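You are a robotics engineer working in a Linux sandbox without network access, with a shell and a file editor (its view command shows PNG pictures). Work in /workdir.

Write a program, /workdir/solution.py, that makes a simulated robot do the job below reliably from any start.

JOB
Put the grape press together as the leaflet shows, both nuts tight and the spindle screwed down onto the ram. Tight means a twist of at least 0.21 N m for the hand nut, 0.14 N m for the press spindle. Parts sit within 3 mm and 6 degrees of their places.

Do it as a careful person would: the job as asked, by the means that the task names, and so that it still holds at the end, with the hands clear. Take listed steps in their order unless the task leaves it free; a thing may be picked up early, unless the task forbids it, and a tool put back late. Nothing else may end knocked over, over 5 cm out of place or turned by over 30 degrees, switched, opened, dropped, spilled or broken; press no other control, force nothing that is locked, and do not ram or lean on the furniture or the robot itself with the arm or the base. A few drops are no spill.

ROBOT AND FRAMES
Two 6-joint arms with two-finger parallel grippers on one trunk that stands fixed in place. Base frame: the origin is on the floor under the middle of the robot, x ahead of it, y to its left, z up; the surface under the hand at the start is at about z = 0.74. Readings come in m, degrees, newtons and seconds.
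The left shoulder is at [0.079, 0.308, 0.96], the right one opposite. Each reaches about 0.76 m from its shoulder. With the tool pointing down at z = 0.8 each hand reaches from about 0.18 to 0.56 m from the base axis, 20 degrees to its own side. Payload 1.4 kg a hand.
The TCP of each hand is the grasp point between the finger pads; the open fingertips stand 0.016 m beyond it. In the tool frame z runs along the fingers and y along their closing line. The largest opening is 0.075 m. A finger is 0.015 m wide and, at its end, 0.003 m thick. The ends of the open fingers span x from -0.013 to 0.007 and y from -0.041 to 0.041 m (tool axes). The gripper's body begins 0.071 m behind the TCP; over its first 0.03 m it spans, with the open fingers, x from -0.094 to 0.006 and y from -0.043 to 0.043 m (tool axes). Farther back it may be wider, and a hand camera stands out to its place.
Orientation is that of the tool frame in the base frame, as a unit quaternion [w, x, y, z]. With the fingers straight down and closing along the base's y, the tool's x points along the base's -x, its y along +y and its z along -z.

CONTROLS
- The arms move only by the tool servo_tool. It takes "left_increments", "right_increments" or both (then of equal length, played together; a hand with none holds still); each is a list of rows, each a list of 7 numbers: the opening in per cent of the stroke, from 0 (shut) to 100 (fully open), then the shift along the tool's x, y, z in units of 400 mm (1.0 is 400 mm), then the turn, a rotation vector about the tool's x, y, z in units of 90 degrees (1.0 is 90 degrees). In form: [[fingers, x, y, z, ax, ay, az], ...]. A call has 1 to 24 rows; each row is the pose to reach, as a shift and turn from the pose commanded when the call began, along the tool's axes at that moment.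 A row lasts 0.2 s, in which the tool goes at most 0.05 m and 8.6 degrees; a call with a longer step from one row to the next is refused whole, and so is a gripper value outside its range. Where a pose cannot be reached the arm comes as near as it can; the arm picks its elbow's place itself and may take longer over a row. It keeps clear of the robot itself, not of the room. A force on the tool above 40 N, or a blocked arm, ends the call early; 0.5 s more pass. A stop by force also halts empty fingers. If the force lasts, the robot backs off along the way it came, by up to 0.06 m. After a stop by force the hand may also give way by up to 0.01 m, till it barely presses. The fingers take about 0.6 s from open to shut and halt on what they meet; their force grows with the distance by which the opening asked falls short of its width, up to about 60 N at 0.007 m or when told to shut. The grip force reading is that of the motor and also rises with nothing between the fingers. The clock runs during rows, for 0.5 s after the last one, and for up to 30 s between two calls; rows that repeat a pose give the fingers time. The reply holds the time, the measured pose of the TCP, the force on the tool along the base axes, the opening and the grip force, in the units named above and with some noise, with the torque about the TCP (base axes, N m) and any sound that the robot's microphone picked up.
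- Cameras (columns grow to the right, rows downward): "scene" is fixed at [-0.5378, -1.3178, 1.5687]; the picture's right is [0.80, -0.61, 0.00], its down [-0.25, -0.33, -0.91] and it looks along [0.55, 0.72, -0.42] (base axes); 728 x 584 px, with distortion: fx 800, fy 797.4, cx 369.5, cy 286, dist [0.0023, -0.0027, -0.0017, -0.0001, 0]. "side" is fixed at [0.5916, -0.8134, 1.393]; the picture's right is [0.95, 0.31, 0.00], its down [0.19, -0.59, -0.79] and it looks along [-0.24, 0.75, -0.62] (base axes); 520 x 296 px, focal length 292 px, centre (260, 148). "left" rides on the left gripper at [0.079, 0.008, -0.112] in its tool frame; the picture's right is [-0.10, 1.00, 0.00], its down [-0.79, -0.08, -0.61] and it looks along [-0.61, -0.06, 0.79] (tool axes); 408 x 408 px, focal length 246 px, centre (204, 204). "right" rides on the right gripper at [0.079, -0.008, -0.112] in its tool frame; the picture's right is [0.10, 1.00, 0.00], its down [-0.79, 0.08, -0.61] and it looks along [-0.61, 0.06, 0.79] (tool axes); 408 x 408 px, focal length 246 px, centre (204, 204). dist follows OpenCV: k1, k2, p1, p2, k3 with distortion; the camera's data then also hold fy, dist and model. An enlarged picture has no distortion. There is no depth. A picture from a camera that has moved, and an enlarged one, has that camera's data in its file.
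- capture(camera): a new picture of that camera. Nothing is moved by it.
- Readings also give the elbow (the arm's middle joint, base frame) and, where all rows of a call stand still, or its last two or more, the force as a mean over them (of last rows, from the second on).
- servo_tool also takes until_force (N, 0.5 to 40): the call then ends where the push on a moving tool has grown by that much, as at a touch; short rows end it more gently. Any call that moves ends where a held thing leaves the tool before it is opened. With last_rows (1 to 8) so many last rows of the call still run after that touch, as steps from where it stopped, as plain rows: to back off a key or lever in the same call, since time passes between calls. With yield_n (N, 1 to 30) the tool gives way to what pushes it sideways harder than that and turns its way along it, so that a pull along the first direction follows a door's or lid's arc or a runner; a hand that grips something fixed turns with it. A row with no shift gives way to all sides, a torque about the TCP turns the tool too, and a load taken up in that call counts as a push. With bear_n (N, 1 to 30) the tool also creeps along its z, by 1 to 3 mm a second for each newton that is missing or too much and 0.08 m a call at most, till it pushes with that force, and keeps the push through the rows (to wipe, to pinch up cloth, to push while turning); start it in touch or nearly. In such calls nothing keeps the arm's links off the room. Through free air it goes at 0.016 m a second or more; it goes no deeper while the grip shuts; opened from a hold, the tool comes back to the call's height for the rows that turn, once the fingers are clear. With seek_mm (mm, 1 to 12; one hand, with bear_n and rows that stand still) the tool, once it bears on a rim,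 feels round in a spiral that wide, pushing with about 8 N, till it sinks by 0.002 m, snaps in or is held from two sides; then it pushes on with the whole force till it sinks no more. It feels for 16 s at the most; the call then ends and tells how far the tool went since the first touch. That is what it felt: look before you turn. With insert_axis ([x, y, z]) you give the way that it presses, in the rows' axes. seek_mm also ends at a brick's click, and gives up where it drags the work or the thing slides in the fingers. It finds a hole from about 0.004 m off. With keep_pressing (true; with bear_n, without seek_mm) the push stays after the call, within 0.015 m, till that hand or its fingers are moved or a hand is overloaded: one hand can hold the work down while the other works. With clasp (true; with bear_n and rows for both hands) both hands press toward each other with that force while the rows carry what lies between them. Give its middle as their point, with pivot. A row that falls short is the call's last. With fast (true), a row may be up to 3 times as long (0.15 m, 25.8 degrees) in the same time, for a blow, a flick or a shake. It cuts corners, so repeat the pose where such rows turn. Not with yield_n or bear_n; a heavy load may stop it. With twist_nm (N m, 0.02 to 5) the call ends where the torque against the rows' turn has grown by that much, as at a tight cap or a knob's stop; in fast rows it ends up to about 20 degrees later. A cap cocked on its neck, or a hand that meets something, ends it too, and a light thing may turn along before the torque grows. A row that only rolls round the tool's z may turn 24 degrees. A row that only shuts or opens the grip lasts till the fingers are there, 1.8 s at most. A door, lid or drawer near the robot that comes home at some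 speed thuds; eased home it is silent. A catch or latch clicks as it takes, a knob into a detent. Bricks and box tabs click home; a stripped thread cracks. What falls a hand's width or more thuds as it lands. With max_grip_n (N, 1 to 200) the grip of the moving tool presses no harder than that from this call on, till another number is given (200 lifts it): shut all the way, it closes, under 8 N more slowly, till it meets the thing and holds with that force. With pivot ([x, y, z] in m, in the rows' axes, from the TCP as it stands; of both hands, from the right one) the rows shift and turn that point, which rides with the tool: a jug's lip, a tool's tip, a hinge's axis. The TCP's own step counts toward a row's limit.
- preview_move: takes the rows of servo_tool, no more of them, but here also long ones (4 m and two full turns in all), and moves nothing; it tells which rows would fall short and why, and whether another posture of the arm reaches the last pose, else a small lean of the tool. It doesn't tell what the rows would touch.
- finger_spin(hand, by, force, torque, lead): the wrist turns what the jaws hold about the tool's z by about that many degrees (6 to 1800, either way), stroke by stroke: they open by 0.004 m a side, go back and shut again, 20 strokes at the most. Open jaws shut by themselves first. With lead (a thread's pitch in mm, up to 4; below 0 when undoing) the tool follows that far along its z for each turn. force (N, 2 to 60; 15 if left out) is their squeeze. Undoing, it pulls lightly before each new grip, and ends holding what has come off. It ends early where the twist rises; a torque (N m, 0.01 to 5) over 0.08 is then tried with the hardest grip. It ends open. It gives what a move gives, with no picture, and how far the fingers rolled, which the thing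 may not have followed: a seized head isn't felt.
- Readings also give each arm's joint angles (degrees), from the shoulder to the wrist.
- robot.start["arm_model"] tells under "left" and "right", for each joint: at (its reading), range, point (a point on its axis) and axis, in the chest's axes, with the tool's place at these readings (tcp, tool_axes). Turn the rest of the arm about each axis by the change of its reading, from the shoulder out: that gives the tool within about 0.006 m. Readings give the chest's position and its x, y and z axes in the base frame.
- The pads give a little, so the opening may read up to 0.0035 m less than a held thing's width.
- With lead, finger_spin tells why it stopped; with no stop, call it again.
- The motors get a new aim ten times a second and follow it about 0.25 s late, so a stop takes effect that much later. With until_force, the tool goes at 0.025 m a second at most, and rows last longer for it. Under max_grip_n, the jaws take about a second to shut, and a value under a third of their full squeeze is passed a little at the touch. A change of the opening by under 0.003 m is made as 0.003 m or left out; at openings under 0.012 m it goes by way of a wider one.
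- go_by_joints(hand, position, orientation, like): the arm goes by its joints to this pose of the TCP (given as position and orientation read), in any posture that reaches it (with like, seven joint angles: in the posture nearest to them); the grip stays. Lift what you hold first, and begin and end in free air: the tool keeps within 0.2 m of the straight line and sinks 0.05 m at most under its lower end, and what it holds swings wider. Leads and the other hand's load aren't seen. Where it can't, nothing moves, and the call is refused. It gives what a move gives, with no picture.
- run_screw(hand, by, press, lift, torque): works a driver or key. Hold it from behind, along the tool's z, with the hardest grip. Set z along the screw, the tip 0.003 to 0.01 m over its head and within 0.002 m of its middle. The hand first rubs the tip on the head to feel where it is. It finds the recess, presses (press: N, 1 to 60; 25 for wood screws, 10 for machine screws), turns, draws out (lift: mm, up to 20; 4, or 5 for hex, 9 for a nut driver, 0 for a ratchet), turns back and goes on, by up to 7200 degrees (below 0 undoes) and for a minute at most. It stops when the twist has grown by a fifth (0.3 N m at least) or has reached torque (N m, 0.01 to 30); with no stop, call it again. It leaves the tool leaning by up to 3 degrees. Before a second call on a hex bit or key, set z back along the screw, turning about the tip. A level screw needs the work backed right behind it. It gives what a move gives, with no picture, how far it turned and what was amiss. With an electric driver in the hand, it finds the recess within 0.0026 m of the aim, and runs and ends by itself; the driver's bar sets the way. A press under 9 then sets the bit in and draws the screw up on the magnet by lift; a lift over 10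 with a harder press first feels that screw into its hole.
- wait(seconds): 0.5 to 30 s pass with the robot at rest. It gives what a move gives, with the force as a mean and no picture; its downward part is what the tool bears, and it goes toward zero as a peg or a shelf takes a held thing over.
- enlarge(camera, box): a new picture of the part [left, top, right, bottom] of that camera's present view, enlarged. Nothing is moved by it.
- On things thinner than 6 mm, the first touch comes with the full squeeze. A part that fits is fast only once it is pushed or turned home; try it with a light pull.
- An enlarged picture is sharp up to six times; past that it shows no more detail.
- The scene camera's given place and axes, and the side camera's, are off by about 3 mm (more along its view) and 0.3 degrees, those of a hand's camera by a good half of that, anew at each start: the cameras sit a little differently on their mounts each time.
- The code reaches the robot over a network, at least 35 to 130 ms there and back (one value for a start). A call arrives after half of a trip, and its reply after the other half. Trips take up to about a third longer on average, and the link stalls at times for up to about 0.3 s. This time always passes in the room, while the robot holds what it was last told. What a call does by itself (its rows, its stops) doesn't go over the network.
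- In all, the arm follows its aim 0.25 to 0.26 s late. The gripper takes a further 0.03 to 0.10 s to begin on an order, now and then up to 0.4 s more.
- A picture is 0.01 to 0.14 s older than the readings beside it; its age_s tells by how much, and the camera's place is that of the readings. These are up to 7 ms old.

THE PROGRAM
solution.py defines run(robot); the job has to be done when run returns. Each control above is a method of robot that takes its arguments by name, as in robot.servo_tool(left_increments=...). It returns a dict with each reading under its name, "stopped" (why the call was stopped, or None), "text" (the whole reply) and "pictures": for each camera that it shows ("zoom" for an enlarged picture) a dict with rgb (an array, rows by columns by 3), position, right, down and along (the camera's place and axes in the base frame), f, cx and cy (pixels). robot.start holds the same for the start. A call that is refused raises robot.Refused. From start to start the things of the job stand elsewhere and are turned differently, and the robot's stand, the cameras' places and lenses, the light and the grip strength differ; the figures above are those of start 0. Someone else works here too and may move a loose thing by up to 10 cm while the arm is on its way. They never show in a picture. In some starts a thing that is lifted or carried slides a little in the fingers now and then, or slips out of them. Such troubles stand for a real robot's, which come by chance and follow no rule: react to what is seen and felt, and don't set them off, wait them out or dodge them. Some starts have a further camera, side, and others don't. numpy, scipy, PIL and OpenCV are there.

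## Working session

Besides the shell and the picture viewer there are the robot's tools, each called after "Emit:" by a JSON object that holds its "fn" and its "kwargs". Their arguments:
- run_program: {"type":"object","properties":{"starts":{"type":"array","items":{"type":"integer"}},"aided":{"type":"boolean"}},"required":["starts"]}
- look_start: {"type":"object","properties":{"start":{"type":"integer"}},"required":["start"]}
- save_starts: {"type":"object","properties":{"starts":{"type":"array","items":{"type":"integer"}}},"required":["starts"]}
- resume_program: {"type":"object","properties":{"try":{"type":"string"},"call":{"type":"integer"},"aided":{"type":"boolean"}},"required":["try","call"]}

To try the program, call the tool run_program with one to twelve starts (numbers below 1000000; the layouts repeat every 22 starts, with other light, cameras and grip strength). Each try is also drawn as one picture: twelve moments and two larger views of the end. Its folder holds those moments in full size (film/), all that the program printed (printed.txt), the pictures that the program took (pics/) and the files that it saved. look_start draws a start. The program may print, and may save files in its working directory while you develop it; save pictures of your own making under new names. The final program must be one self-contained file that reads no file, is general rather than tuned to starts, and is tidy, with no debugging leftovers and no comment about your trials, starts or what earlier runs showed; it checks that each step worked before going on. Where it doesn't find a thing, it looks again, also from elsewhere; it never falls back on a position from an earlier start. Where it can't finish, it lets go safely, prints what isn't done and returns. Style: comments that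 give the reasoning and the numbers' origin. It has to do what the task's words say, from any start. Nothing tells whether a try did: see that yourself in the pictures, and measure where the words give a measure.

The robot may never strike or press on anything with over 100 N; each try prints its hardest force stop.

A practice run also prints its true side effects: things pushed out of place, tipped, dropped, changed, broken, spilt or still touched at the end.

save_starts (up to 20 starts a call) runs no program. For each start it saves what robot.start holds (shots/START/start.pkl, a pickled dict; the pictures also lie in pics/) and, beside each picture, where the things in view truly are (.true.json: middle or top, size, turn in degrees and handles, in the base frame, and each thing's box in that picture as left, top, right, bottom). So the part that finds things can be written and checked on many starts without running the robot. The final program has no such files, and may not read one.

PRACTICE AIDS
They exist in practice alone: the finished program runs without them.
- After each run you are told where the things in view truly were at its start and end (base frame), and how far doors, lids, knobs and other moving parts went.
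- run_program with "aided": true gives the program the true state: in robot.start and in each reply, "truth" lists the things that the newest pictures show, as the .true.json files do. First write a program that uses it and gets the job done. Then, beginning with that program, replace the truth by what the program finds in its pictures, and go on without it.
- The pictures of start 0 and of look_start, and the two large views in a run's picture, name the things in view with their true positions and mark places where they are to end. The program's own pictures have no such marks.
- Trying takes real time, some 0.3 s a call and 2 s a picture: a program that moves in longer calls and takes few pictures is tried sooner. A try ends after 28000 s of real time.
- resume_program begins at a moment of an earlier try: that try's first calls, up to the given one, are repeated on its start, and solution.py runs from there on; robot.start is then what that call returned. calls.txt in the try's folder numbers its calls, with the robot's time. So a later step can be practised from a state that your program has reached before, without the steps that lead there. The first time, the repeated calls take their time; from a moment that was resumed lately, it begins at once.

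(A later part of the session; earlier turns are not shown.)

```bash
cd /workdir && cat src/i_work.py
```

```text
# ---------------------------------------------------------------------------
# What a hand can do
# ---------------------------------------------------------------------------
FULL_GRIP = 200         # as max_grip_n, no limit
WRIST_FRICTION = 0.08   # N m; the most that the twist reads while a knob turns freely
CREEP = 3.6 * MM        # a step in tight spots
# How the tool has to stand for a spot to be in the middle of the picture's free part: the spot's distance
# from the shoulder, the tool's distance, its height and its lean. The tallest thing's top is at 1.0 m.
VANTAGE = np.array([[0.15, 0.18, 1.0, -8], [0.2, 0.2, 1.0, -3], [0.37, 0.29, 1.02, 10], [0.555, 0.38, 1.05, 22],
                    [0.67, 0.47, 1.05, 25]])
PARKED = 62, 0.2, 1.03, 10
TUG = 25 * MM           # how far the pan's rod is drawn at a time


def dragged(pose, rod, drawn):
    """The pan's pose once a rod has been drawn aside. A plate of this size swings about a point half as far beyond its middle."""
    lever = (rod - pose[:3, 3]) * (X + Y) * 1.5
    return shift(*drawn) @ turn(np.cross(lever, drawn) / (lever @ lever), rod) @ pose


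class Worker:
    def __init__(self, world, planner, hand):
        self.world, self.planner, self.hand, self.arm = world, planner, hand, hand.arm
        self.parked = False
        self.gripped = 0        # the opening with which the part in the hand was taken

    @property
    def held(self):
        return next((thing for thing in self.world.known() if thing.parent is self.hand), None)

    # --- moving

    def joints(self, poses):
        """What the joints read when the tool truly is at these poses."""
        q = self.arm.joints(np.array(poses)) - self.hand.offset
        if slack(q).min() < -2 * DEG:
            raise Trouble(f"the {self.arm.side} arm doesn't reach")
        self.parked = False
        return q

    def slide(self, T, step=10 * MM):
        """Takes the tool straight to a pose, by `step` a row. It strays by a few mm."""
        way = gap(self.hand.pose, T)
        count = math.ceil(max(norm(way[:3]), 0.15 * norm(way[3:]), 1e-6) / step)
        self.arm.follow(self.joints([nudged(self.hand.pose, way * (k + 1) / count) for k in range(count)]))

    def creep(self, T, way):
        """Takes the tool from `way` off a pose to that pose, in steps that each correct the last.

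        Returns how far it is left behind. The arm is soft, so if something is in the way the tool just
        lags, pushing with about a newton for every 3 mm; what is then learnt of its friction is void.
        """
        learnt, lag = (self.arm.band.copy(), self.arm.band_doubt.copy()), 0
        for share in np.linspace(1, 0, math.ceil(norm(way) / CREEP) + 1)[1:]:
            self.arm.step(self.joints(shift(*way * share) @ T))
            lag = gap(T, self.hand.pose)[:3] @ unit(way)
            if lag > share * norm(way) + 1.6 * CREEP:
                break
        self.arm.band, self.arm.band_doubt = learnt
        return lag

    def settle(self, T, within, tip=(0, 0, 0)):
        self.arm.settle(self.joints(T), within, tip)

    def travel(self, q):
        around, load = Surroundings(self.world, self.hand), (max(self.arm.opening, self.arm.width), self.held)
        self.parked = False
        try:
            way = around.path(q, *load)
        except Trouble:
            if around.clearance(self.hand.q[None], *load)[0] < ROOM / 2:
                # Hemmed in, the hand can only go up; the next try starts from there.
                self.slide(shift(0, 0, 30 * MM) @ self.hand.pose, 5 * MM)
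            raise
        for via in way:
            for run in around.paced(self.hand.q, via, *load):
                self.arm.follow(run - self.hand.offset)

    def roomy(self, T, thing=None):
        """The nearest pose over T, straight up or up toward the shoulder, with room to come and go and the thing in sight."""
        inward = unit((self.arm.base - T[:3, 3]) * (X + Y))
        around, best = Surroundings(self.world, self.hand), []
        for way in (Z, Z + 0.5 * inward, Z + 1.5 * inward):
            rises = np.arange(0, 0.12, 0.008) / norm(way)
            poses = np.array([shift(*way * rise) @ T for rise in rises])
            q = self.arm.joints(poses)
            room = around.clearance(q, max(self.arm.opening, self.arm.width), self.held)
            reached = slack(q - self.hand.offset) > min(2 * DEG, slack(q[0] - self.hand.offset) - DEG)
            passable = np.minimum.accumulate(reached & (room > min(room[0], 5 * MM) - 1.5 * MM))
            merit = np.minimum(room, ROOM) - 0.05 * rises * norm(way) ** 2
            merit += [ROOM * (not thing or self.world.in_sight(self.hand, pose, thing)) for pose in poses]
            best += zip(merit[passable], poses[passable])
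        return max(best, key=lambda entry: entry[0])[1]

    def rise(self):
        T = self.roomy(self.hand.pose)
        if norm(gap(self.hand.pose, T)) > 4 * MM:
            self.slide(T)

    def retreat(self):
        """Gets the hand out of wherever a step has failed, and checks that it still holds its part."""
        self.arm.relax()
        if self.held:
            self.arm.fingers(0)
            if self.arm.opening < self.gripped / 2:
                self.world.lose(self.held)
                self.arm.carry(0)
        elif self.arm.width == 0:
            self.arm.fingers(self.arm.opening + GAP)
        if not self.held and Surroundings(self.world, self.hand).clearance(self.hand.q[None], self.arm.opening)[0] < ROOM / 2:
            self.slide(self.hand.pose @ shift(0, 0, -REACH_IN), 7 * MM)
        self.rise()

    def posture(self, heading, distance, height, lean):
        yaw = self.arm.sign * heading * DEG
        place = self.arm.base[:2] + distance * radial(yaw / DEG)[:2]
        return self.arm.joints(placed(*place, height, yaw) @ turn(Y * (180 - lean) * DEG))

    def park(self):
        if not self.parked:
            self.rise()
            self.travel(self.posture(*PARKED))
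            self.parked = True

    # --- looking

    def scout(self, spot):
        """Looks at a spot on the table for the things that are missing."""
        x, y, _ = spot - self.arm.base
        heading = np.clip(self.arm.sign * math.atan2(y, x) / DEG, -65, 125)
        if not self.held:
            self.arm.width = 10 * MM
        self.rise()
        self.travel(self.posture(heading, *(np.interp(math.hypot(x, y), VANTAGE[:, 0], row) for row in VANTAGE.T[1:])))
        self.world.look(self.hand)
        self.world.search(self.hand)

    def overlook(self, thing):
        """The posture that looks down on a thing most steeply, and its lean; None if there is none."""
        x, y, _ = thing.middle - self.arm.base
        around, camera = Surroundings(self.world, self.hand), self.world.cameras[self.hand].local
        for lean, distance in itertools.product(range(-5, 41, 5), (0.26, 0.3, 0.34)):
            T = turn(Z * math.atan2(y, x)) @ turn(Y * (180 - lean) * DEG)
            # High in the picture, the line of sight is steepest.
            q = self.arm.joints(shift(*thing.middle - apply(T @ camera, unit((0, -0.45, 1)) * distance)) @ T)
            if slack(q - self.hand.offset) > 4 * DEG and around.clearance(q[None], self.arm.opening)[0] > ROOM:
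                return q, lean
        return None

    def glance(self, thing, place=None, margin=0.012):
        """Measures a thing closely, and with it what it is to be put on. True if the thing was seen."""
        points = apply(thing.pose, thing.shape.skin)
        base = [other for other in self.world.known([thing]) if place and place.owner and other.root is place.owner.root]
        if place and place.guided:
            points = np.vstack([points, points - Z * 0.02])
        return thing in self.world.look(self.hand, base + [thing], np.vstack([points + margin, points - margin]))

    def study(self, thing, place=None):
        """A glance that has to show where the thing is."""
        world = self.world
        seen = self.glance(thing, place)
        for swing in (12, 35):
            if not seen and thing.held:
                # It may have slid, or swung about the line between the pads.
                world.belief.loosen(thing, along_own(thing.pose, spread((4, 1, 4), (3, swing, 3)), self.hand.pose))
                seen = self.glance(thing, place, 0.025)
        if not seen:
            if thing.known and not thing.held:
                world.lose(thing)
            raise Trouble(f"the {thing.kind.name} isn't seen where it should be")
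        # Its place may be out of the picture, as long as other things there tell where it is.
        if place and place.owner and not (place.owner.known and world.doubt(thing, place.owner) < 4 * MM):
            raise Trouble(f"the {place.owner.kind.name} isn't seen where it should be")

    # --- taking and putting

    def best_turn(self, thing, place, grip):
        costs = self.planner.rate(self.hand, thing, place, [grip], spare=0.15)[0]
        if costs.min() == np.inf:
            raise Trouble(f"no room for the hand at the {thing.kind.name}")
        return thing.kind.turns[costs.argmin()]

    def reach_for(self, thing, grip, spin):
        """Brings the open fingers round a thing. `spin` is the one of its equal turns to take it by."""
        def target(back):
            return thing.place.pose @ spin @ grip.pose @ shift(0, 0, -back)

        planned, known = target(0), self.world.known()
        self.arm.width = Surroundings(self.world, self.hand).opening(planned, grip.width)
        self.travel(self.arm.joints(self.roomy(target(REACH_IN), thing)))
        self.study(thing)
        if len(self.world.known()) < len(known) or norm(gap(planned, target(0)) * [1, 1, 1, 0.1, 0.1, 0.1]) > 20 * MM:
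            raise Trouble("something has been moved")
        if Surroundings(self.world, self.hand, [thing]).clearance(self.arm.joints(target(0)[None]), self.arm.width) < -2 * MM:
            raise Trouble(f"no room for the hand at the {thing.kind.name}")
        self.slide(target(REACH_IN))
        self.settle(target(REACH_IN), 1.5 * MM)
        # Where the thing is hidden from here, the things that hide it tell where it is.
        (self.study if self.world.in_sight(self.hand, self.hand.pose, thing) else self.glance)(thing)
        self.settle(target(REACH_IN), 2 * MM)
        self.slide(target(0), 5 * MM)
        self.settle(target(0), (1.2 if grip.bite > 7 else 0.8) * MM)

    def grasp(self, thing, grip):
        self.reach_for(thing, grip, self.best_turn(thing, thing.place, grip))
        self.arm.fingers(0, max_grip_n=FULL_GRIP)
        if abs(self.arm.opening - grip.square.width + 1.5 * MM) > 5 * MM:
            self.let_go(grip.width)
            if not thing.socket:
                self.world.lose(thing)
            raise Trouble(f"the fingers didn't shut on the {thing.kind.name} as they should")
        self.world.grasp(self.hand, thing, grip.square)
        self.gripped = self.arm.opening

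    def pick(self, thing, grip):
        place = thing.place
        self.grasp(thing, grip)
        start, last = self.hand.pose, 0 * Z
        for stop in place.way[::-1] if place.owner and not place.guided else place.way[:1]:
            if norm(stop - last) < 15 * MM:
                self.creep(shift(*stop) @ start, last - stop)
            else:
                self.slide(shift(*stop) @ start, 8 * MM)
            last = stop
        self.rise()
        self.glance(thing)

    def let_go(self, width, touching=True):
        """Opens the fingers and draws them back."""
        self.arm.carry(0)
        if touching:
            self.arm.relax()
        self.arm.fingers(width + GAP)
        self.slide(self.hand.pose @ shift(0, 0, -REACH_IN), 7 * MM)

    def put(self, thing, place, upset=lambda: False, bias=0 * Z):
        """Takes what the hand holds to a place, or `bias` off it, and leaves it there unless the pictures show the press `upset`."""
        spin = self.best_turn(thing, place, thing.grip)

        def target(stop):
            return shift(*stop) @ place.pose @ spin @ thing.grip.pose

        def error(stop):
            off = gap(self.hand.pose @ inv(thing.grip.pose), shift(*stop) @ place.pose @ spin)
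            return max(norm(off[:2]), abs(off[2]) / 2, thing.shape.radius * abs(off[5]), 0.04 * norm(off[3:]))

        def line_up(stop, within):
            for _ in range(4):
                self.study(thing, place)
                if upset():
                    raise Trouble("a part has been pushed out of its place")
                if (seen := error(stop)) < within:
                    break
                self.settle(target(stop), 0.8 * within, thing.local[:3, 3])
                # Over a short way the readings are as good as another look.
                if seen < 2.6 * within and error(stop) < 1.4 * within:
                    break

        def go_in(aside):
            stops, last = list(zip(place.way + aside, place.stops[:, 2])), None
            if place.near(thing):
                stops, last = stops[-1:], gap(target(0 * Z), self.hand.pose)[:3]
            for stop, within in stops:
                if last is None or norm(last - stop) > 15 * MM:
                    self.slide(target(stop), 8 * MM)
                    self.settle(target(stop), within, thing.local[:3, 3])
                elif self.creep(target(stop), last - stop) > CREEP:
                    return False
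                line_up(stop, within)
                last = stop
            # Whatever a part could catch on is over 10 mm high, but for the spindle's hole, which is 8 mm deep.
            return place.hovers or self.lower(target(aside), last - aside, (4 if thing.kind is SPINDLE else 6) * MM)

        if not place.near(thing):
            self.travel(self.arm.joints(self.roomy(target(place.way[0]))))
        self.study(thing, place)
        # What the pictures say may be off, most of all along the line of sight, so later tries aim a little aside.
        sight = unit(gap(self.world.cameras[self.hand].pose, place.pose)[:3] * (X + Y))
        asides = np.array([(0, 0), (0, 0), (1.5, 0), (-1.5, 0), (0, 1.2), (0, -1.2), (3, 0), (-3, 0)]) * MM
        for aside in asides @ [sight, np.cross(Z, sight)] if place.guided else [bias] * 3:
            if go_in(aside):
                break
            self.slide(shift(0, 0, 8 * MM) @ self.hand.pose, 4 * MM)
        else:
            self.slide(target(place.way[0]), 8 * MM)
            raise Trouble(f"the {thing.kind.name} doesn't go down into its place")
        width = thing.grip.width
        self.world.release(thing, place)
        self.let_go(width, not place.hovers)
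        if place.wobble == TOPPLES:
            self.world.lose(thing)
        else:
            self.study(thing, place)
            self.world.bed(thing, place)
        self.rise()

    def abandon(self):
        """Lowers what the hand holds onto whatever is under it, and lets go."""
        thing, width = self.held, self.held.grip.width
        height = max(apply(thing.pose, thing.shape.skin)[:, 2].min() - TABLE, 0) + CREEP
        with contextlib.suppress(Trouble):
            self.creep(shift(0, 0, -height) @ self.hand.pose, Z * height)
        self.world.lose(thing)
        self.let_go(width)

    def lower(self, T, way, short):
        """Lowers a part from `way` over its seat until it stands on it. False if it is held up over `short` above."""
        height = norm(way)
        if height > 25 * MM:
            if self.creep(shift(*way - Z * 3 * CREEP) @ T, Z * 3 * CREEP) > 1.3 * CREEP:
                return False
            # From here on the rod leads it.
            for height in np.linspace(height - 3 * CREEP, 5 * MM, 2 + int(height / 0.05))[1:]:
                self.slide(shift(*unit(way) * height) @ T, 6 * MM)
                if gap(T, self.hand.pose)[2] > height + 10 * MM:
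                    return False
        # Pushed farther than this, the soft wrist would slide the part aside.
        beyond = 1 * MM
        return self.creep(shift(0, 0, -beyond) @ T, unit(way) * (height + beyond)) < beyond + short

    def tug(self, pan, grip, way):
        """Draws the pan a little that way by one of its rods."""
        self.reach_for(pan, grip, UPRIGHT)
        self.clutch(pan, FULL_GRIP)
        start, drawn, force = self.hand.pose, 0 * Z, 3
        # The pan slides at some 10 N. The joints are commanded as far ahead as that force bends them, so that
        # it acts along the table and a little upward, and doesn't press the pan down.
        while norm(drawn) < TUG and force < 22:
            q = self.joints(shift(*drawn + way * CREEP) @ start)
            bend = (way + 0.2 * Z) * force @ self.arm.jacobian(q)[:3] / STIFFNESS
            self.arm.send(self.arm.rows_through([self.arm.lead([q])[-1] + bend]))
            before, drawn = drawn, gap(start, self.hand.pose)[:3] * (X + Y)
            force += 2 * ((drawn - before) @ way < CREEP / 2)
        pan.local = dragged(pan.local, start[:3, 3], drawn)
        self.world.belief.loosen(pan, pan.play(5, 4))
        self.let_go(grip.width)
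        self.study(pan)
        self.rise()

    def clutch(self, thing, force):
        """Shuts the fingers on a thing that stays where it is."""
        self.arm.fingers(0, max_grip_n=force)
        if abs(self.arm.opening - thing.kind.grips[0].width) > 4 * MM:
            raise Trouble(f"the fingers didn't shut on the {thing.kind.name} as they should")

    # --- screwing

    def screw(self, thing, thread, grip, angles):
        """Turns a knob down its thread in strokes through `angles`, until it is tight."""
        def poses(angles):
            top, left = thing.place.pose, max(0, thread.miss(thing)[2])
            sunk = np.clip(thread.pitch * (angles[0] - angles) / math.tau, 0, left)
            axis = placed(*thread.pose[:2, 3], top[2, 3], yaw_of(top))
            return [axis @ placed(0, 0, -down, angle) @ grip.pose for down, angle in zip(sunk, angles)]

        def stiff(path):
            # The pads' friction is about 1, so they slip at half as much again as the twist that is asked for.
            self.clutch(thing, max(6, 1.5 * thread.torque / thing.kind.grips[0].width))
            return self.arm.follow(self.joints(path[1:]), twist_nm=0.3) or self.arm.torque[2] > 1.5 * WRIST_FRICTION

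        def tight(path):
            # A grip of several times that doesn't creep, so at rest the reading tells the twist, to within the wrist's friction.
            self.clutch(thing, 6.7 * thread.torque / thing.kind.grips[0].width)
            for T in path[1:]:
                self.arm.follow(self.joints([T]))
                if self.arm.torque[2] > 1.6 * thread.torque + WRIST_FRICTION:
                    return True
            return False

        self.reach_for(thing, grip, turn(Z * angles[0]))
        turns = max(0, thread.miss(thing)[2]) / thread.pitch
        down = False
        for stroke in range(int(1.5 * turns * math.tau / (angles[0] - angles[-1])) + 6):
            run = angles[0] - np.arange(0, 40, 2.5) * DEG if down else angles
            path = poses(run)
            thread.tight, down = (tight(path), False) if down else (False, stiff(path))
            reached = np.argmin([norm(gap(T, self.hand.pose)[3:]) for T in path])
            thing.local = thing.local @ placed(0, 0, gap(path[0], path[reached])[2], run[reached] - run[0])
            self.world.belief.loosen(thing, spread((0.1, 0.1, 0.3 * thread.pitch / MM), (0.1, 0.1, 20)))
            thread.start.local = shift(0, 0, thread.miss(thing)[2]) @ thread.local
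            if thread.tight:
                break
            self.arm.relax()
            self.arm.fingers(grip.width + GAP)
            self.arm.follow(self.joints(poses(run[reached::-1])))
            if stroke % 3 == 2 and self.glance(thing, thread):
                down |= thread.miss(thing)[2] < 0.2 * MM
            self.settle(poses(angles)[0], (1.2 if down else 2.5) * MM)
        self.let_go(grip.width)
        self.glance(thing, thread)
        self.rise()
        thread.tight = thread.tight and thread.miss(thing)[2] < 3 * MM
        if not thread.tight:
            raise Trouble(f"the {thing.kind.name} doesn't get tight on its seat")
```

```bash
cd /workdir && cat src/g_world.py
```

```text
# ---------------------------------------------------------------------------
# The world: finding the things and keeping track of them
# ---------------------------------------------------------------------------
ARM_REACH = 0.80        # nothing of the job lies farther from both shoulders
HALF_TURN = turn(Z * math.pi)
# Pressed onto its seat, a part slides by 1 to 3 mm as the soft wrist gives way, and one with a small foot
# tips. Where that matters, it is let go this many mm above the seat.
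HOVER = 1.2


def along_own(pose, doubt, axes):
    """A covariance given along other axes and about their origin, told along the pose's own."""
    A = adjoint(inv(pose) @ axes)
    return A @ doubt @ A.T


def touch(shape):
    """How near a fallen part has to seem to something to count as touching it."""
    return np.clip(shape.radius / 4, 5 * MM, 9 * MM)


class Thing(Frame):
    def __init__(self, belief, kind):
        super().__init__(belief, None, UPRIGHT, np.zeros((6, 6)))
        self.kind, self.shape = kind, kind.shape
        self.found = False      # and not lost since
        self.socket = None      # the place that it sits in, unless that is the bare table
        self.home = None        # the place that it was last taken from
        self.lost_at = None     # where it was when it got lost, until it is picked up
        self.perched = False    # whether it has fallen on or against something, and so may lie at any slant
        self.misses = 0         # how often it wasn't where it had been seen, since it was last in a hand
        self.taken = None       # the Grip that it was meant to be taken with
        self.setbacks = []      # the hands, Grips and spots with which taking or putting it has failed

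    @property
    def middle(self):
        return apply(self.pose, self.shape.middle)

    @property
    def known(self):
        return self.found and self.root.found

    @property
    def root(self):
        """The thing at the bottom of those that it sits on."""
        return self.parent.root if isinstance(self.parent, Thing) else self

    @property
    def held(self):
        return self.known and isinstance(self.parent, Hand)

    @property
    def place(self):
        """Where it is, as a Socket with the way out of it."""
        if self.socket:
            return Socket(self.parent, self.kind, inv(self.parent.pose) @ self.kind.stance(self.pose),
                          self.socket.stops / MM, self.socket.guided)
        wobble = next((wobble for rest, wobble in self.kind.layings if min(rest[2, 2], self.pose[2, 2]) > 0.98), 0)
        return Socket(None, self.kind, self.kind.stance(self.pose), wobble=wobble)

    @property
    def grip(self):
        """The Grip that it is truly held in, with a round thing's roll taken out."""
        pose = inv(self.local)
        roll = math.atan2(pose[0, 1], pose[1, 1]) * self.kind.round
        return Grip(turn(Z * roll) @ pose, self.parent.arm.opening, square=self.taken)

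    def play(self, mm, degrees):
        """The covariance of sliding so far: any way in the fingers, else across the table, but for a part that fell."""
        if not self.held:
            fallen = 0.4 * self.perched
            mm, degrees = np.array([1, 1, fallen]) * mm, np.array([fallen, fallen, 1]) * degrees
        return along_own(self.pose, spread(mm, degrees), shift(*self.middle))


def over(depth):
    """The stops for a part that a rod or hole takes over `depth` mm above its seat."""
    return (0, depth + 11, 2.5), (0, depth + 3, 0.8)


class Socket:
    """A place for a kind of part: on the press, in a holder or, with no owner, on the table.

    `stops` are the points on the way in at which to look and correct: mm along its x, mm upward, and how
    near the part has to be there. A `guided` part is led by a rod or hole from the last stop on.
    """

    def __init__(self, owner, kind, local, stops=((0, 25, 6), (0, 6, 2.5)), guided=False, wobble=0):
        self.owner, self.kind, self.local, self.guided, self.wobble = owner, kind, local, guided, wobble
        self.stops = np.array([*stops, *[(0, HOVER, 1.2)] * (wobble == TOTTERS)]) * MM
        self.start = self       # where the fingers leave the part

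    @property
    def hovers(self):
        return self.stops[-1, 1] < 2 * HOVER * MM

    @property
    def pose(self):
        return self.owner.pose @ self.local if self.owner else self.local

    @property
    def way(self):
        """The stops as shifts in the base frame."""
        return self.stops[:, :2] @ (self.pose[:3, [0, 2]].T if self.owner else np.array([X, Z]))

    def miss(self, thing):
        """The step from this place to the thing, leaving out turns that make no difference."""
        step = min((step_to(self.pose @ S, thing.pose) for S in self.kind.turns), key=lambda s: norm(s[3:]))
        step[5] *= not self.kind.round
        return step

    def near(self, thing):
        """Whether the thing stands on this seat, so that it only has to be shifted a little."""
        miss = self.miss(thing)
        return self.hovers and norm(miss[:2]) < 7 * MM and miss[2] < 4 * MM and norm(miss[3:5]) < 4 * DEG


class Camera(Frame):
    def __init__(self, belief, hand, picture):
        self.given = inv(hand.arm.read) @ camera_pose(picture)
        super().__init__(belief, hand, self.given, spread(2, 0.25))
        self.name, self.whole = hand.arm.side, View.of(picture)
        # The gripper's body, low in the middle of the picture, is a neutral grey.
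        height, width = picture["rgb"].shape[:2]
        body = picture["rgb"][3 * height // 4:, 3 * width // 8:5 * width // 8].mean(axis=(0, 1))
        self.balance = body.mean() / body

    def shows(self, tools, points):
        """The share of the points that lie in the picture's upper half, clear of the gripper, for a stack of tool poses."""
        seen_at = np.linalg.inv(tools @ self.local)[..., :3, :] @ np.c_[points, np.ones(len(points))].T
        pixels = self.whole.project(seen_at.swapaxes(-1, -2))
        return (self.whole.inside(pixels) & (pixels[..., 1] < self.whole.centre[1])).mean(axis=-1)


class World:
    def __init__(self, robot):
        self.robot, self.belief = robot, Belief()
        self.hands = [Hand(self.belief, Arm(robot, side)) for side in ("left", "right")]
        self.cameras = {hand: Camera(self.belief, hand, robot.start["pictures"][hand.arm.side]) for hand in self.hands}
        self.things = [Thing(self.belief, kind) for kind in KINDS for _ in range(kind.count)]
        self.trunk = trunk_shape(), shift(*robot.start["chest position"])
        self.leads = []         # spots that are worth a look for what is missing
        self.strays = []        # the kinds of the things that have got lost, until they have been looked for
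        self.trodden = []       # points on which things have stood, so the table is there
        self.thorough = False   # whether things are looked for that may have fallen
        self.lenient = False    # whether a poorer likeness will do, since no better one is to be found
        holder, stand = self.one(HOLDER), self.one(TUBE_STAND)
        self.racks = [Socket(stand, TUBE, shift(0, y * MM, PEG_FOOT * MM), over(PEG_TOP - PEG_FOOT), True)
                      for y in (-PEG_Y, PEG_Y)]
        self.racks += [Socket(holder, STAPLE, shift(x * MM, 0, (HOLDER_TOP - LEG) * MM), over(LEG), True)
                       for x in STAPLE_HOLES]
        self.racks += [Socket(holder, SPINDLE, shift(SPINDLE_HOLE * MM, 0, 0), over(HOLDER_TOP), True)]
        self.sockets = list(self.racks)     # and the places in the press that have been worked on

    def all(self, kind):
        return [thing for thing in self.things if thing.kind is kind]

    def one(self, kind):
        return self.all(kind)[0]

    def known(self, but=()):
        return [thing for thing in self.things if thing.known and thing not in but]

    def loose(self, but=()):
        """The parts that lie about."""
        return [thing for thing in self.known(but) if thing.kind.mass and thing.parent is None]

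    def doubt(self, frame, other):
        """How far off the one may be, sideways, as seen from the other."""
        return math.sqrt(np.linalg.eigvalsh(self.belief.doubt_between(frame, other)[:3, :3])[-1])

    def sitter(self, socket):
        return next((thing for thing in self.known() if thing.socket is socket), None)

    def grasp(self, hand, thing, grip):
        """The pads bring a part to their middle and square it up; along them it stays where it was."""
        error = min((step_to(thing.place.pose @ S @ grip.pose, hand.pose) for S in thing.kind.turns), key=norm)
        squared = error * [0, 1, 0, 1, 0, 1]
        self.trodden.append(apply(thing.pose, thing.shape.skin))
        thing.home, thing.taken = thing.socket or thing.place, grip
        thing.lost_at, thing.perched, thing.misses = None, False, 0
        self.belief.attach(thing, hand)
        thing.local, thing.socket = moved(UPRIGHT, squared) @ thing.local, None
        doubt = spread(1, (2.5, 2, 2.5)) + np.outer(squared, squared) / 3
        self.belief.loosen(thing, along_own(thing.pose, doubt, hand.pose))
        hand.arm.carry(thing.kind.mass, apply(thing.local, thing.shape.middle))

    def release(self, thing, place):
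        self.belief.attach(thing, place.owner)
        thing.socket = place if place.owner else None
        self.belief.loosen(thing, spread(1.5, 1.5))

    def bed(self, thing, place):
        """A part that seems to lie on its seat lies flat on it. That leaves the pictures only two axes to tell."""
        miss = place.miss(thing) * [0, 0, 1, 1, 1, 0]
        if place.owner and abs(miss[2]) < 5 * MM and norm(miss[3:]) < 5 * DEG:
            weight = np.diag([0, 0, 1, 1, 1, 0]) @ np.linalg.inv(spread(0.4, 0.5))
            self.belief.fuse(thing, place.owner, moved(thing.local, -miss), weight)

    def lose(self, thing):
        self.leads.append(thing.middle)
        self.strays.append(thing.kind)
        self.thorough = True
        thing.misses += not thing.held
        if thing.held:
            # A part that slips out tells nothing against the place that it was bound for.
            del thing.setbacks[-1:]
        if thing.lost_at is None and thing.kind.mass:
            thing.lost_at = thing.middle
        self.belief.attach(thing, None)
        thing.found, thing.socket = False, None

    # --- pictures

    def picture(self, camera, points=None):
        """A new View: the whole picture, or enlarged to the given points in the base frame."""
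        if points is None:
            picture = self.robot.capture(camera=camera.name)["pictures"][camera.name]
        else:
            whole, points = camera.whole, apply(inv(camera.pose), points)
            pixels = np.clip(whole.project(points), 0, whole.size)
            low, high = pixels.min(axis=0), pixels.max(axis=0)
            least = max(1 / 6, whole.focal / max(points[:, 2].mean(), 0.1) / FINEST)
            size = np.floor(whole.size * np.clip(((high - low) / whole.size).max(), least, 1))
            corner = np.round(np.clip((low + high - size) / 2, 0, whole.size - size))
            box = [int(v) for v in (*corner, *(corner + size))]
            picture = self.robot.enlarge(camera=camera.name, box=box)["pictures"]["zoom"]
        # The camera's place has more digits than the hand's reading.
        arm = camera.parent.arm
        arm.read = camera_pose(picture) @ inv(camera.given)
        arm.q = arm.joints(arm.read)
        for hand in self.hands:
            hand.age()
        return View.of(picture, camera.balance)

    def robot_balls(self, camera):
        """The balls of both arms in a camera's frame, without those round the camera itself."""
        centres, radii = map(np.concatenate, zip(*(hand.arm.balls(hand.q, hand.arm.opening) for hand in self.hands)))
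        centres = apply(inv(camera.pose), centres)
        ahead = centres[:, 2] > radii + 0.012
        return centres[ahead], radii[ahead] + 0.8 * MM

    def cover(self, camera, shape, pose, but):
        """A test of which points (camera's frame) on a shape are hidden by the robot or by other things."""
        middle, to_camera = apply(pose, shape.middle), inv(camera.pose)

        def in_the_way(centres, radii):
            along = np.clip(centres @ middle / (middle @ middle), 0, 1)
            return lengths(centres - along[..., None] * middle) < radii + shape.radius + 0.03

        centres, radii = self.robot_balls(camera)
        near = in_the_way(centres, radii)
        centres, radii = centres[near], radii[near]
        solids = [(thing.shape, to_camera @ thing.pose) for thing in self.things
                  if thing is not but and (thing.known or (thing.found and thing.root is but))]
        solids = [(s, inv(T)) for s, T in solids if in_the_way(apply(T, s.middle), s.extent)]
        solids.append((self.trunk[0], inv(to_camera @ self.trunk[1])))

        def hidden(points):
            along = np.clip(points @ centres.T / (points ** 2).sum(axis=1)[:, None], 0, 1)
            covered = (lengths(centres - along[..., None] * points[:, None]) < radii).any(axis=1)
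            for solid, T in solids:
                covered |= solid.hides(apply(T, points), T[:3, 3])
            return covered
        return hidden

    def behind_trunk(self, hand, tools, point):
        """Whether the robot's trunk hides a point from the hand's camera, for a pose of the tool or a stack of them."""
        eyes = (tools @ self.cameras[hand].local)[..., None, :3, 3]
        sight = point + np.linspace(0.1, 0.95, 12)[:, None] * (eyes - point)
        return self.trunk[0].distance(apply(inv(self.trunk[1]), sight)).min(axis=-1) < 5 * MM

    def in_sight(self, hand, tool, thing):
        """Whether, from this pose of the tool, the things round about leave most of a thing free to be seen."""
        points, eye = apply(thing.pose, thing.shape.skin[:30]), (tool @ self.cameras[hand].local)[:3, 3]
        hidden = np.zeros(len(points), bool)
        for other in self.known():
            if other.root is not thing.root and norm(other.middle - eye) < norm(thing.middle - eye) + other.shape.extent:
                hidden |= other.shape.hides(apply(inv(other.pose), points), apply(inv(other.pose), eye))
        return hidden.mean() < 0.3 and not self.behind_trunk(hand, tool, thing.middle)

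    def fit(self, view, camera, thing, extra=0, near=None):
        """The best Fit of a thing, searched for as widely as it is in doubt and by `extra` more, or just `near` a pose."""
        guess, shape = inv(camera.pose) @ thing.pose, thing.shape
        doubt = self.belief.doubt_between(thing, camera) + extra
        start, reach = (guess, None) if near is None else (near, 1.5 * MM)
        hidden = self.cover(camera, shape, start, thing)
        if thing.kind is DISH and view.focal / norm(start[:3, 3]) > 800:     # its holes are then 3 pixels wide
            return SieveFit(view, shape, guess, doubt, hidden, start)
< truncated lines 292-311 >
...e blamed for it.
            if norm(sight) > 0.3 and not (fit.sure and fit.share > 0.6):
                return False
            step = adjoint(inv(middle)) @ step
            self.belief.loosen(frame, frame.play(norm(step[:3]) / MM, norm(step[3:]) / DEG))
        self.belief.fuse(frame, camera, fit.pose, weight, soften @ fit.pull)
        return True

    def track(self, view, camera, thing):
        """Measures a thing in a picture. True if it was seen, False if it is plainly gone, else None."""
        points = apply(inv(camera.pose) @ thing.pose, thing.shape.skin)
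        if not (view.inside(view.project(points)) & (points[:, 2] > 0.02)).any():
            return None
        fit = self.fit(view, camera, thing, spread(0.7, 0.5))
        if thing.kind is DISH and not isinstance(fit, SieveFit):
            return None
        plain = fit.share > 0.6 or (thing.held and fit.share > 0.25)
        near = norm(points.mean(axis=0)) < 0.38
        if (plain and not fit.sure) or (near and fit.share > 0.25 and fit.support < 0.63):
            wider = self.fit(view, camera, thing, thing.play(6, 7) + spread(0.7, 0.5))
            fit = wider if wider.merit > fit.merit + 0.1 and wider.support > 0.85 else fit
        if fit.pixels > 50 and fit.support > 0.63 and fit.colour > (0.3 if fit.support > 0.9 else 0.55):
            return self.take(fit, thing, camera) or None
        return False if plain and near and fit.merit < 0.85 and fit.support < 0.63 else None

    def see_fingers(self, view, camera):
        """Finds how the camera truly sits on its hand, from the fingers in its picture."""
        hand, shape = camera.parent, fingers_shape(camera.parent.arm.opening)
        guess = inv(camera.local)
        solids = [(thing.shape, inv(thing.pose) @ camera.pose) for thing in self.known()]
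        fit = Fit(view, shape, guess, self.belief.doubt_between(hand, camera) + spread(0.3, 0.1),
                  lambda points: np.any([s.hides(apply(T, points), T[:3, 3]) for s, T in solids] + [points[:, 2] < 0], axis=0))
        if fit.support > 0.7 and fit.share > 0.7:
            self.take(fit, hand, camera)

    def look(self, hand, things=(), closely=None):
        """Measures all that the hand's camera shows, then `things` again, enlarged to the points `closely`.

        Returns those of them that were seen. Loose things that are plainly gone are forgotten.
        """
        camera = self.cameras[hand]
        view = self.picture(camera)
        if not any(thing.held for thing in self.things):
            self.see_fingers(view, camera)
        seen = set()
        for thing in self.known():
            # The same view errs the same way again, so older pictures mustn't outweigh the newest.
            self.belief.loosen(thing, thing.play(0.2, 0.2) if thing.held else thing.play(0.1, 0.03))
            found = self.track(view, camera, thing)
            seen |= {thing} if found else set()
            if found is False and not thing.held and not thing.socket:
                self.lose(thing)
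        if closely is not None:
            view = self.picture(camera, closely)
            seen |= {thing for thing in things if thing.known and self.track(view, camera, thing)}
        return seen

    # --- searching

    def clashes(self, kind, pose, camera):
        """Whether a thing at this pose would lie inside a known one, or mostly behind them."""
        points, eye = apply(pose, kind.shape.spots[:80]), camera.pose[:3, 3]
        inside, behind = np.zeros((2, len(points)), bool)
        for other in self.known():
            T = inv(other.pose)
            if norm(other.middle - pose[:3, 3]) < other.shape.extent + 2 * kind.shape.radius + 0.2:
                inside |= other.shape.distance(apply(T, points)) < 1.5 * MM
                behind |= other.shape.hides(apply(T, points), apply(T, eye))
        return inside.mean() > 0.15 or behind.mean() > 0.6

    def likely(self, view, camera, kind, cells, pitch):
        """Those of the cells (base frame) that the picture shows with some of the kind's colour.

        With each comes a reduced picture in which the kind is small, and the reach in it of half a pitch.
        """
        middles, radius = apply(inv(camera.pose), cells), kind.shape.radius
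        scales = view.focal / np.maximum(middles[:, 2], 1e-3)
        shown = view.inside(view.project(middles), -scales[:, None] * pitch / 2)
        shown &= (middles[:, 2] > 0.12) & (lengths(middles) < 0.8)
        for cell, middle, scale in zip(cells[shown], middles[shown], scales[shown]):
            level = view.reduced(radius * scale / 26)
            scale *= level.focal / view.focal
            reach = min(math.ceil(0.62 * pitch * scale), WIDEST_SCAN)
            near = int(reach + 0.7 * radius * scale)
            x, y = np.maximum(np.round(level.project(middle)).astype(int) - near, 0)
            around = level.layers[:, y:y + 2 * near, x:x + 2 * near]
            cue = around[SLANTS + kind.stuff] * (around[:SLANTS].max(axis=0) > 0.3 if kind.stuff >= PALE else 1)
            if cue.sum() > 0.08 * (radius * scale) ** 2:
                yield cell, level, reach

    def propose(self, view, camera, kind, shape):
        """Poses on the table at which the picture suggests a thing of this kind and shape, the likeliest first."""
        to_camera, eye = inv(camera.pose), camera.pose[:3, 3]
        pitch = max(0.04, 0.6 * shape.radius)
        poses = kind.lying(12 if shape.radius > 0.04 else 20, kind.rests + kind.falls * self.thorough)
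        height = apply(poses[0], shape.middle)[2]
        cells = np.array([(x, y, height) for x in np.arange(-0.4, 0.95, pitch) for y in np.arange(-1.1, 1.1, pitch)])
        away = np.min([lengths((cells - hand.arm.base)[:, :2]) for hand in self.hands], axis=0)
        found = [(*match(level, shape, to_camera @ shift(*cell * (X + Y)) @ pose, reach), pose) for cell, level, reach in
                 self.likely(view, camera, kind, cells[away < ARM_REACH + shape.extent / 2], pitch) for pose in poses
                 if kind is not LEAFLET or unit(eye - cell) @ pose[:3, 2] > 0.25]      # edge on, its drawing is just a line
        proposals = []
        for score, guess, pose in sorted(found, key=lambda entry: -entry[0])[:80]:
            middle, ray = apply(pose, shape.middle), apply(camera.pose @ guess, shape.middle) - eye
            pose = shift(*(eye + ray * (middle - eye)[2] / ray[2] - middle)) @ pose
            again = any(norm(gap(pose, other) * [1, 1, 1, 0.1, 0.1, 0.1]) < 0.012 for other in proposals)
            if score > 0.4 and len(proposals) < 8 and not again and not self.clashes(kind, pose, camera):
                proposals.append(pose)
        return proposals

    def headroom(self, points, table=TABLE):
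        """How far points are from the table and from the things on it."""
        return np.min([points[..., 2] - table] + [thing.shape.distance(apply(inv(thing.pose), points))
                                                  for thing in self.known() if not thing.held], axis=0)

    def leans(self, shape, pose):
        """Whether a shape touches anything but the table."""
        return self.headroom(apply(pose, shape.skin), 0).min() < touch(shape)

    def perch(self, shape, pose, eye):
        """The pose, slid along the line of sight to where the shape comes to rest on something; None if that is far."""
        sight = apply(pose, shape.middle) - eye
        slides = np.linspace(-0.2, 0.2, 33)[:, None] * sight
        # Its slant is known only roughly, so a few points may dip in.
        free = (self.headroom(apply(pose, shape.skin[:70]) + slides[:, None]) < 0).mean(axis=1) < 0.04
        stops = np.flatnonzero(free[:-1] & ~free[1:])
        return shift(*slides[stops[np.abs(stops - 16).argmin()]]) @ pose if len(stops) else None

    def propped(self, shape, pose):
        """Whether a shape would stay as it lies: its middle has to be amid the points at which it touches."""
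        points, middle = apply(pose, shape.skin), apply(pose, shape.middle)
        touching = points[self.headroom(points) < touch(shape), :2].astype(np.float32)
        return (len(touching) > 2 and (self.lenient or self.leans(shape, pose))
                and cv2.pointPolygonTest(cv2.convexHull(touching), middle[:2].tolist(), True) > -1.3 * touch(shape))

    def propose_fallen(self, view, camera, thing):
        """Poses, at any slant, in which a lost part may lie on or against other things."""
        shape, to_camera, eye = thing.shape, inv(camera.pose), camera.pose[:3, 3]
        pitch = max(0.04, 0.6 * shape.radius)
        steps = np.arange(-0.2, 0.21, pitch)
        cells = np.array([(x, y, TABLE + z) for x in thing.lost_at[0] + steps for y in thing.lost_at[1] + steps
                          for z in (0.025, 0.065, 0.105, 0.145)])
        near = np.any([other.shape.distance(apply(inv(other.pose), cells)) < shape.radius for other in self.known()], axis=0)
        found = [(*match(level, shape, to_camera @ shift(*cell) @ pose, reach), level) for cell, level, reach in
                 self.likely(view, camera, thing.kind, cells[near], pitch) for pose in thing.kind.tumbles]
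        tried, proposals = [], []
        for _, guess, level in sorted(found, key=lambda entry: -entry[0])[:400]:
            if len(tried) < 60 and all(norm(gap(guess, other) * [1, 1, 0.2, 0.1, 0.1, 0.1]) > 0.012 for other in tried):
                tried.append(guess)
                score, guess = climb(level, shape, guess)
                pose = self.perch(shape, camera.pose @ guess, eye)
                if pose is not None and not self.clashes(thing.kind, pose, camera) and self.propped(shape, pose):
                    proposals.append((match(level, shape, to_camera @ pose, 2)[0], pose))
        return [pose for _, pose in sorted(proposals, key=lambda entry: -entry[0])[:10]]

    def suppose(self, thing, pose, socket=None, mm=8, degrees=4):
        """Starts the thing's estimate afresh, in a socket or on the table, free to have slid and turned so far."""
        owner = socket and socket.owner
        thing.socket = socket
        thing.perched = thing.lost_at is not None and not socket and (self.lenient or self.leans(thing.shape, pose))
        self.belief.restart(thing, owner, inv(owner.pose) @ pose if owner else pose, spread(0.3, 0.3))
        rolling = spread(0, Z * 20 * thing.kind.round)
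        self.belief.loosen(thing, rolling + (spread(1, 1) if socket else thing.play(mm, degrees)))

    def search(self, hand):
        """Looks in the hand's picture for the things that are missing."""
        camera = self.cameras[hand]
        view = self.picture(camera)
        for centre, radius in zip(*self.robot_balls(camera)):
            cv2.circle(view.blind, np.round(view.project(centre)).astype(int).tolist(),
                       int(view.focal * radius / centre[2]) + 2, 1.0, -1)
        for kind in KINDS:
            missing = [thing for thing in self.all(kind) if not thing.found]
            # A tube on its peg looks like one on the table farther off, so its stand has to be known first.
            if not missing or (kind is TUBE and not self.one(TUBE_STAND).known):
                continue
            options = [(s.pose, s) for s in self.sockets if s.kind is kind and s.owner.known and not self.sitter(s)]
            if kind is TUBE and not self.thorough:
                self.leads += [pose[:3, 3] for pose, _ in options[:1]]
            for shape in [kind.shape] * (kind is not TUBE or self.thorough) + [LADEN_STAND] * (kind is TUBE_STAND):
                options += [(pose, None) for pose in self.propose(view, camera, kind, shape)]
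            if missing[0].lost_at is not None:
                options += [(pose, None) for pose in self.propose_fallen(view, camera, missing[0])]
            hints, glimpses = [], []
            for pose, socket in options:
                self.suppose(missing[0], pose, socket)
                fit = self.fit(view, camera, missing[0])
                # A corner of one white block looks like a corner of the other.
                whole = fit.share > (0.85 if kind in (HOLDER, TUBE_STAND) else 0.5)
                if whole and fit.support > 0.65 and fit.colour > 0.6:
                    hints.append((fit, pose, socket))
                elif fit.share > 0.35 and fit.sure:
                    glimpses.append((fit.merit, apply(pose, kind.shape.middle)))
            hints.sort(key=lambda hint: -hint[0].merit)
            while hints and missing:
                first = hints[0][0].pose
                rivals = [hint for hint in hints if norm(np.cross(unit(apply(first, kind.shape.middle)),
                                                                  apply(hint[0].pose, kind.shape.middle))) < 0.03]
                hints = [hint for hint in hints if not any(hint is rival for rival in rivals)]
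                if self.clashes(kind, camera.pose @ first, camera):
                    continue
                if self.confirm(missing[0], camera, rivals):
                    missing.pop(0)
            if missing and glimpses:
                self.leads.append(max(glimpses, key=lambda glimpse: glimpse[0])[1])

    def confirm(self, thing, camera, rivals):
        """Accepts the best of rival readings of one spot, if an enlarged picture bears it out."""
        corners = apply(camera.pose @ rivals[0][0].pose, thing.shape.skin)
        view = self.picture(camera, np.vstack([corners + 0.006, corners - 0.006]))
        closer = []
        for fit, pose, socket in rivals[:5]:
            self.suppose(thing, pose, socket)
            closer.append((self.fit(view, camera, thing, near=fit.pose), pose, socket))
        fit, pose, socket = max(closer, key=lambda hint: hint[0].merit + 0.1 * bool(hint[2]))
        if thing.kind in (PAN, HOLDER):
            # Only a spout or some holes tell these from their half turn.
            self.suppose(thing, pose @ HALF_TURN)
            turned = self.fit(view, camera, thing, near=fit.pose @ HALF_TURN)
            if abs(turned.support - fit.support) < 0.03:
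                return False
            fit, pose = (turned, pose @ HALF_TURN) if turned.support > fit.support else (fit, pose)
        # Look-alikes reach a support of 0.8 at the most, and 0.7 for the kinds whose dark or mirroring edges show poorly.
        needed = min((0.72 if thing.kind in (PAN, TUBE, NUT, SPINDLE) else 0.83) + 0.03 * thing.misses, 0.86)
        thing.found = (fit.support > needed and fit.colour > 0.77) or (self.lenient and fit.support > 0.72 and fit.colour > 0.68)
        # Any grey strut has a tube's sides, but not its ends.
        thing.found &= thing.kind is not TUBE or bool(socket) or fit.ends > 0.45
        if thing.found:
            self.suppose(thing, pose, socket, 50, 20)
            self.take(fit, thing, camera)
        elif fit.support > (0.62 if rivals[0][0].sure else 0.68) and fit.colour > 0.8:
            self.leads.append(apply(pose, thing.shape.middle))
        return thing.found
```

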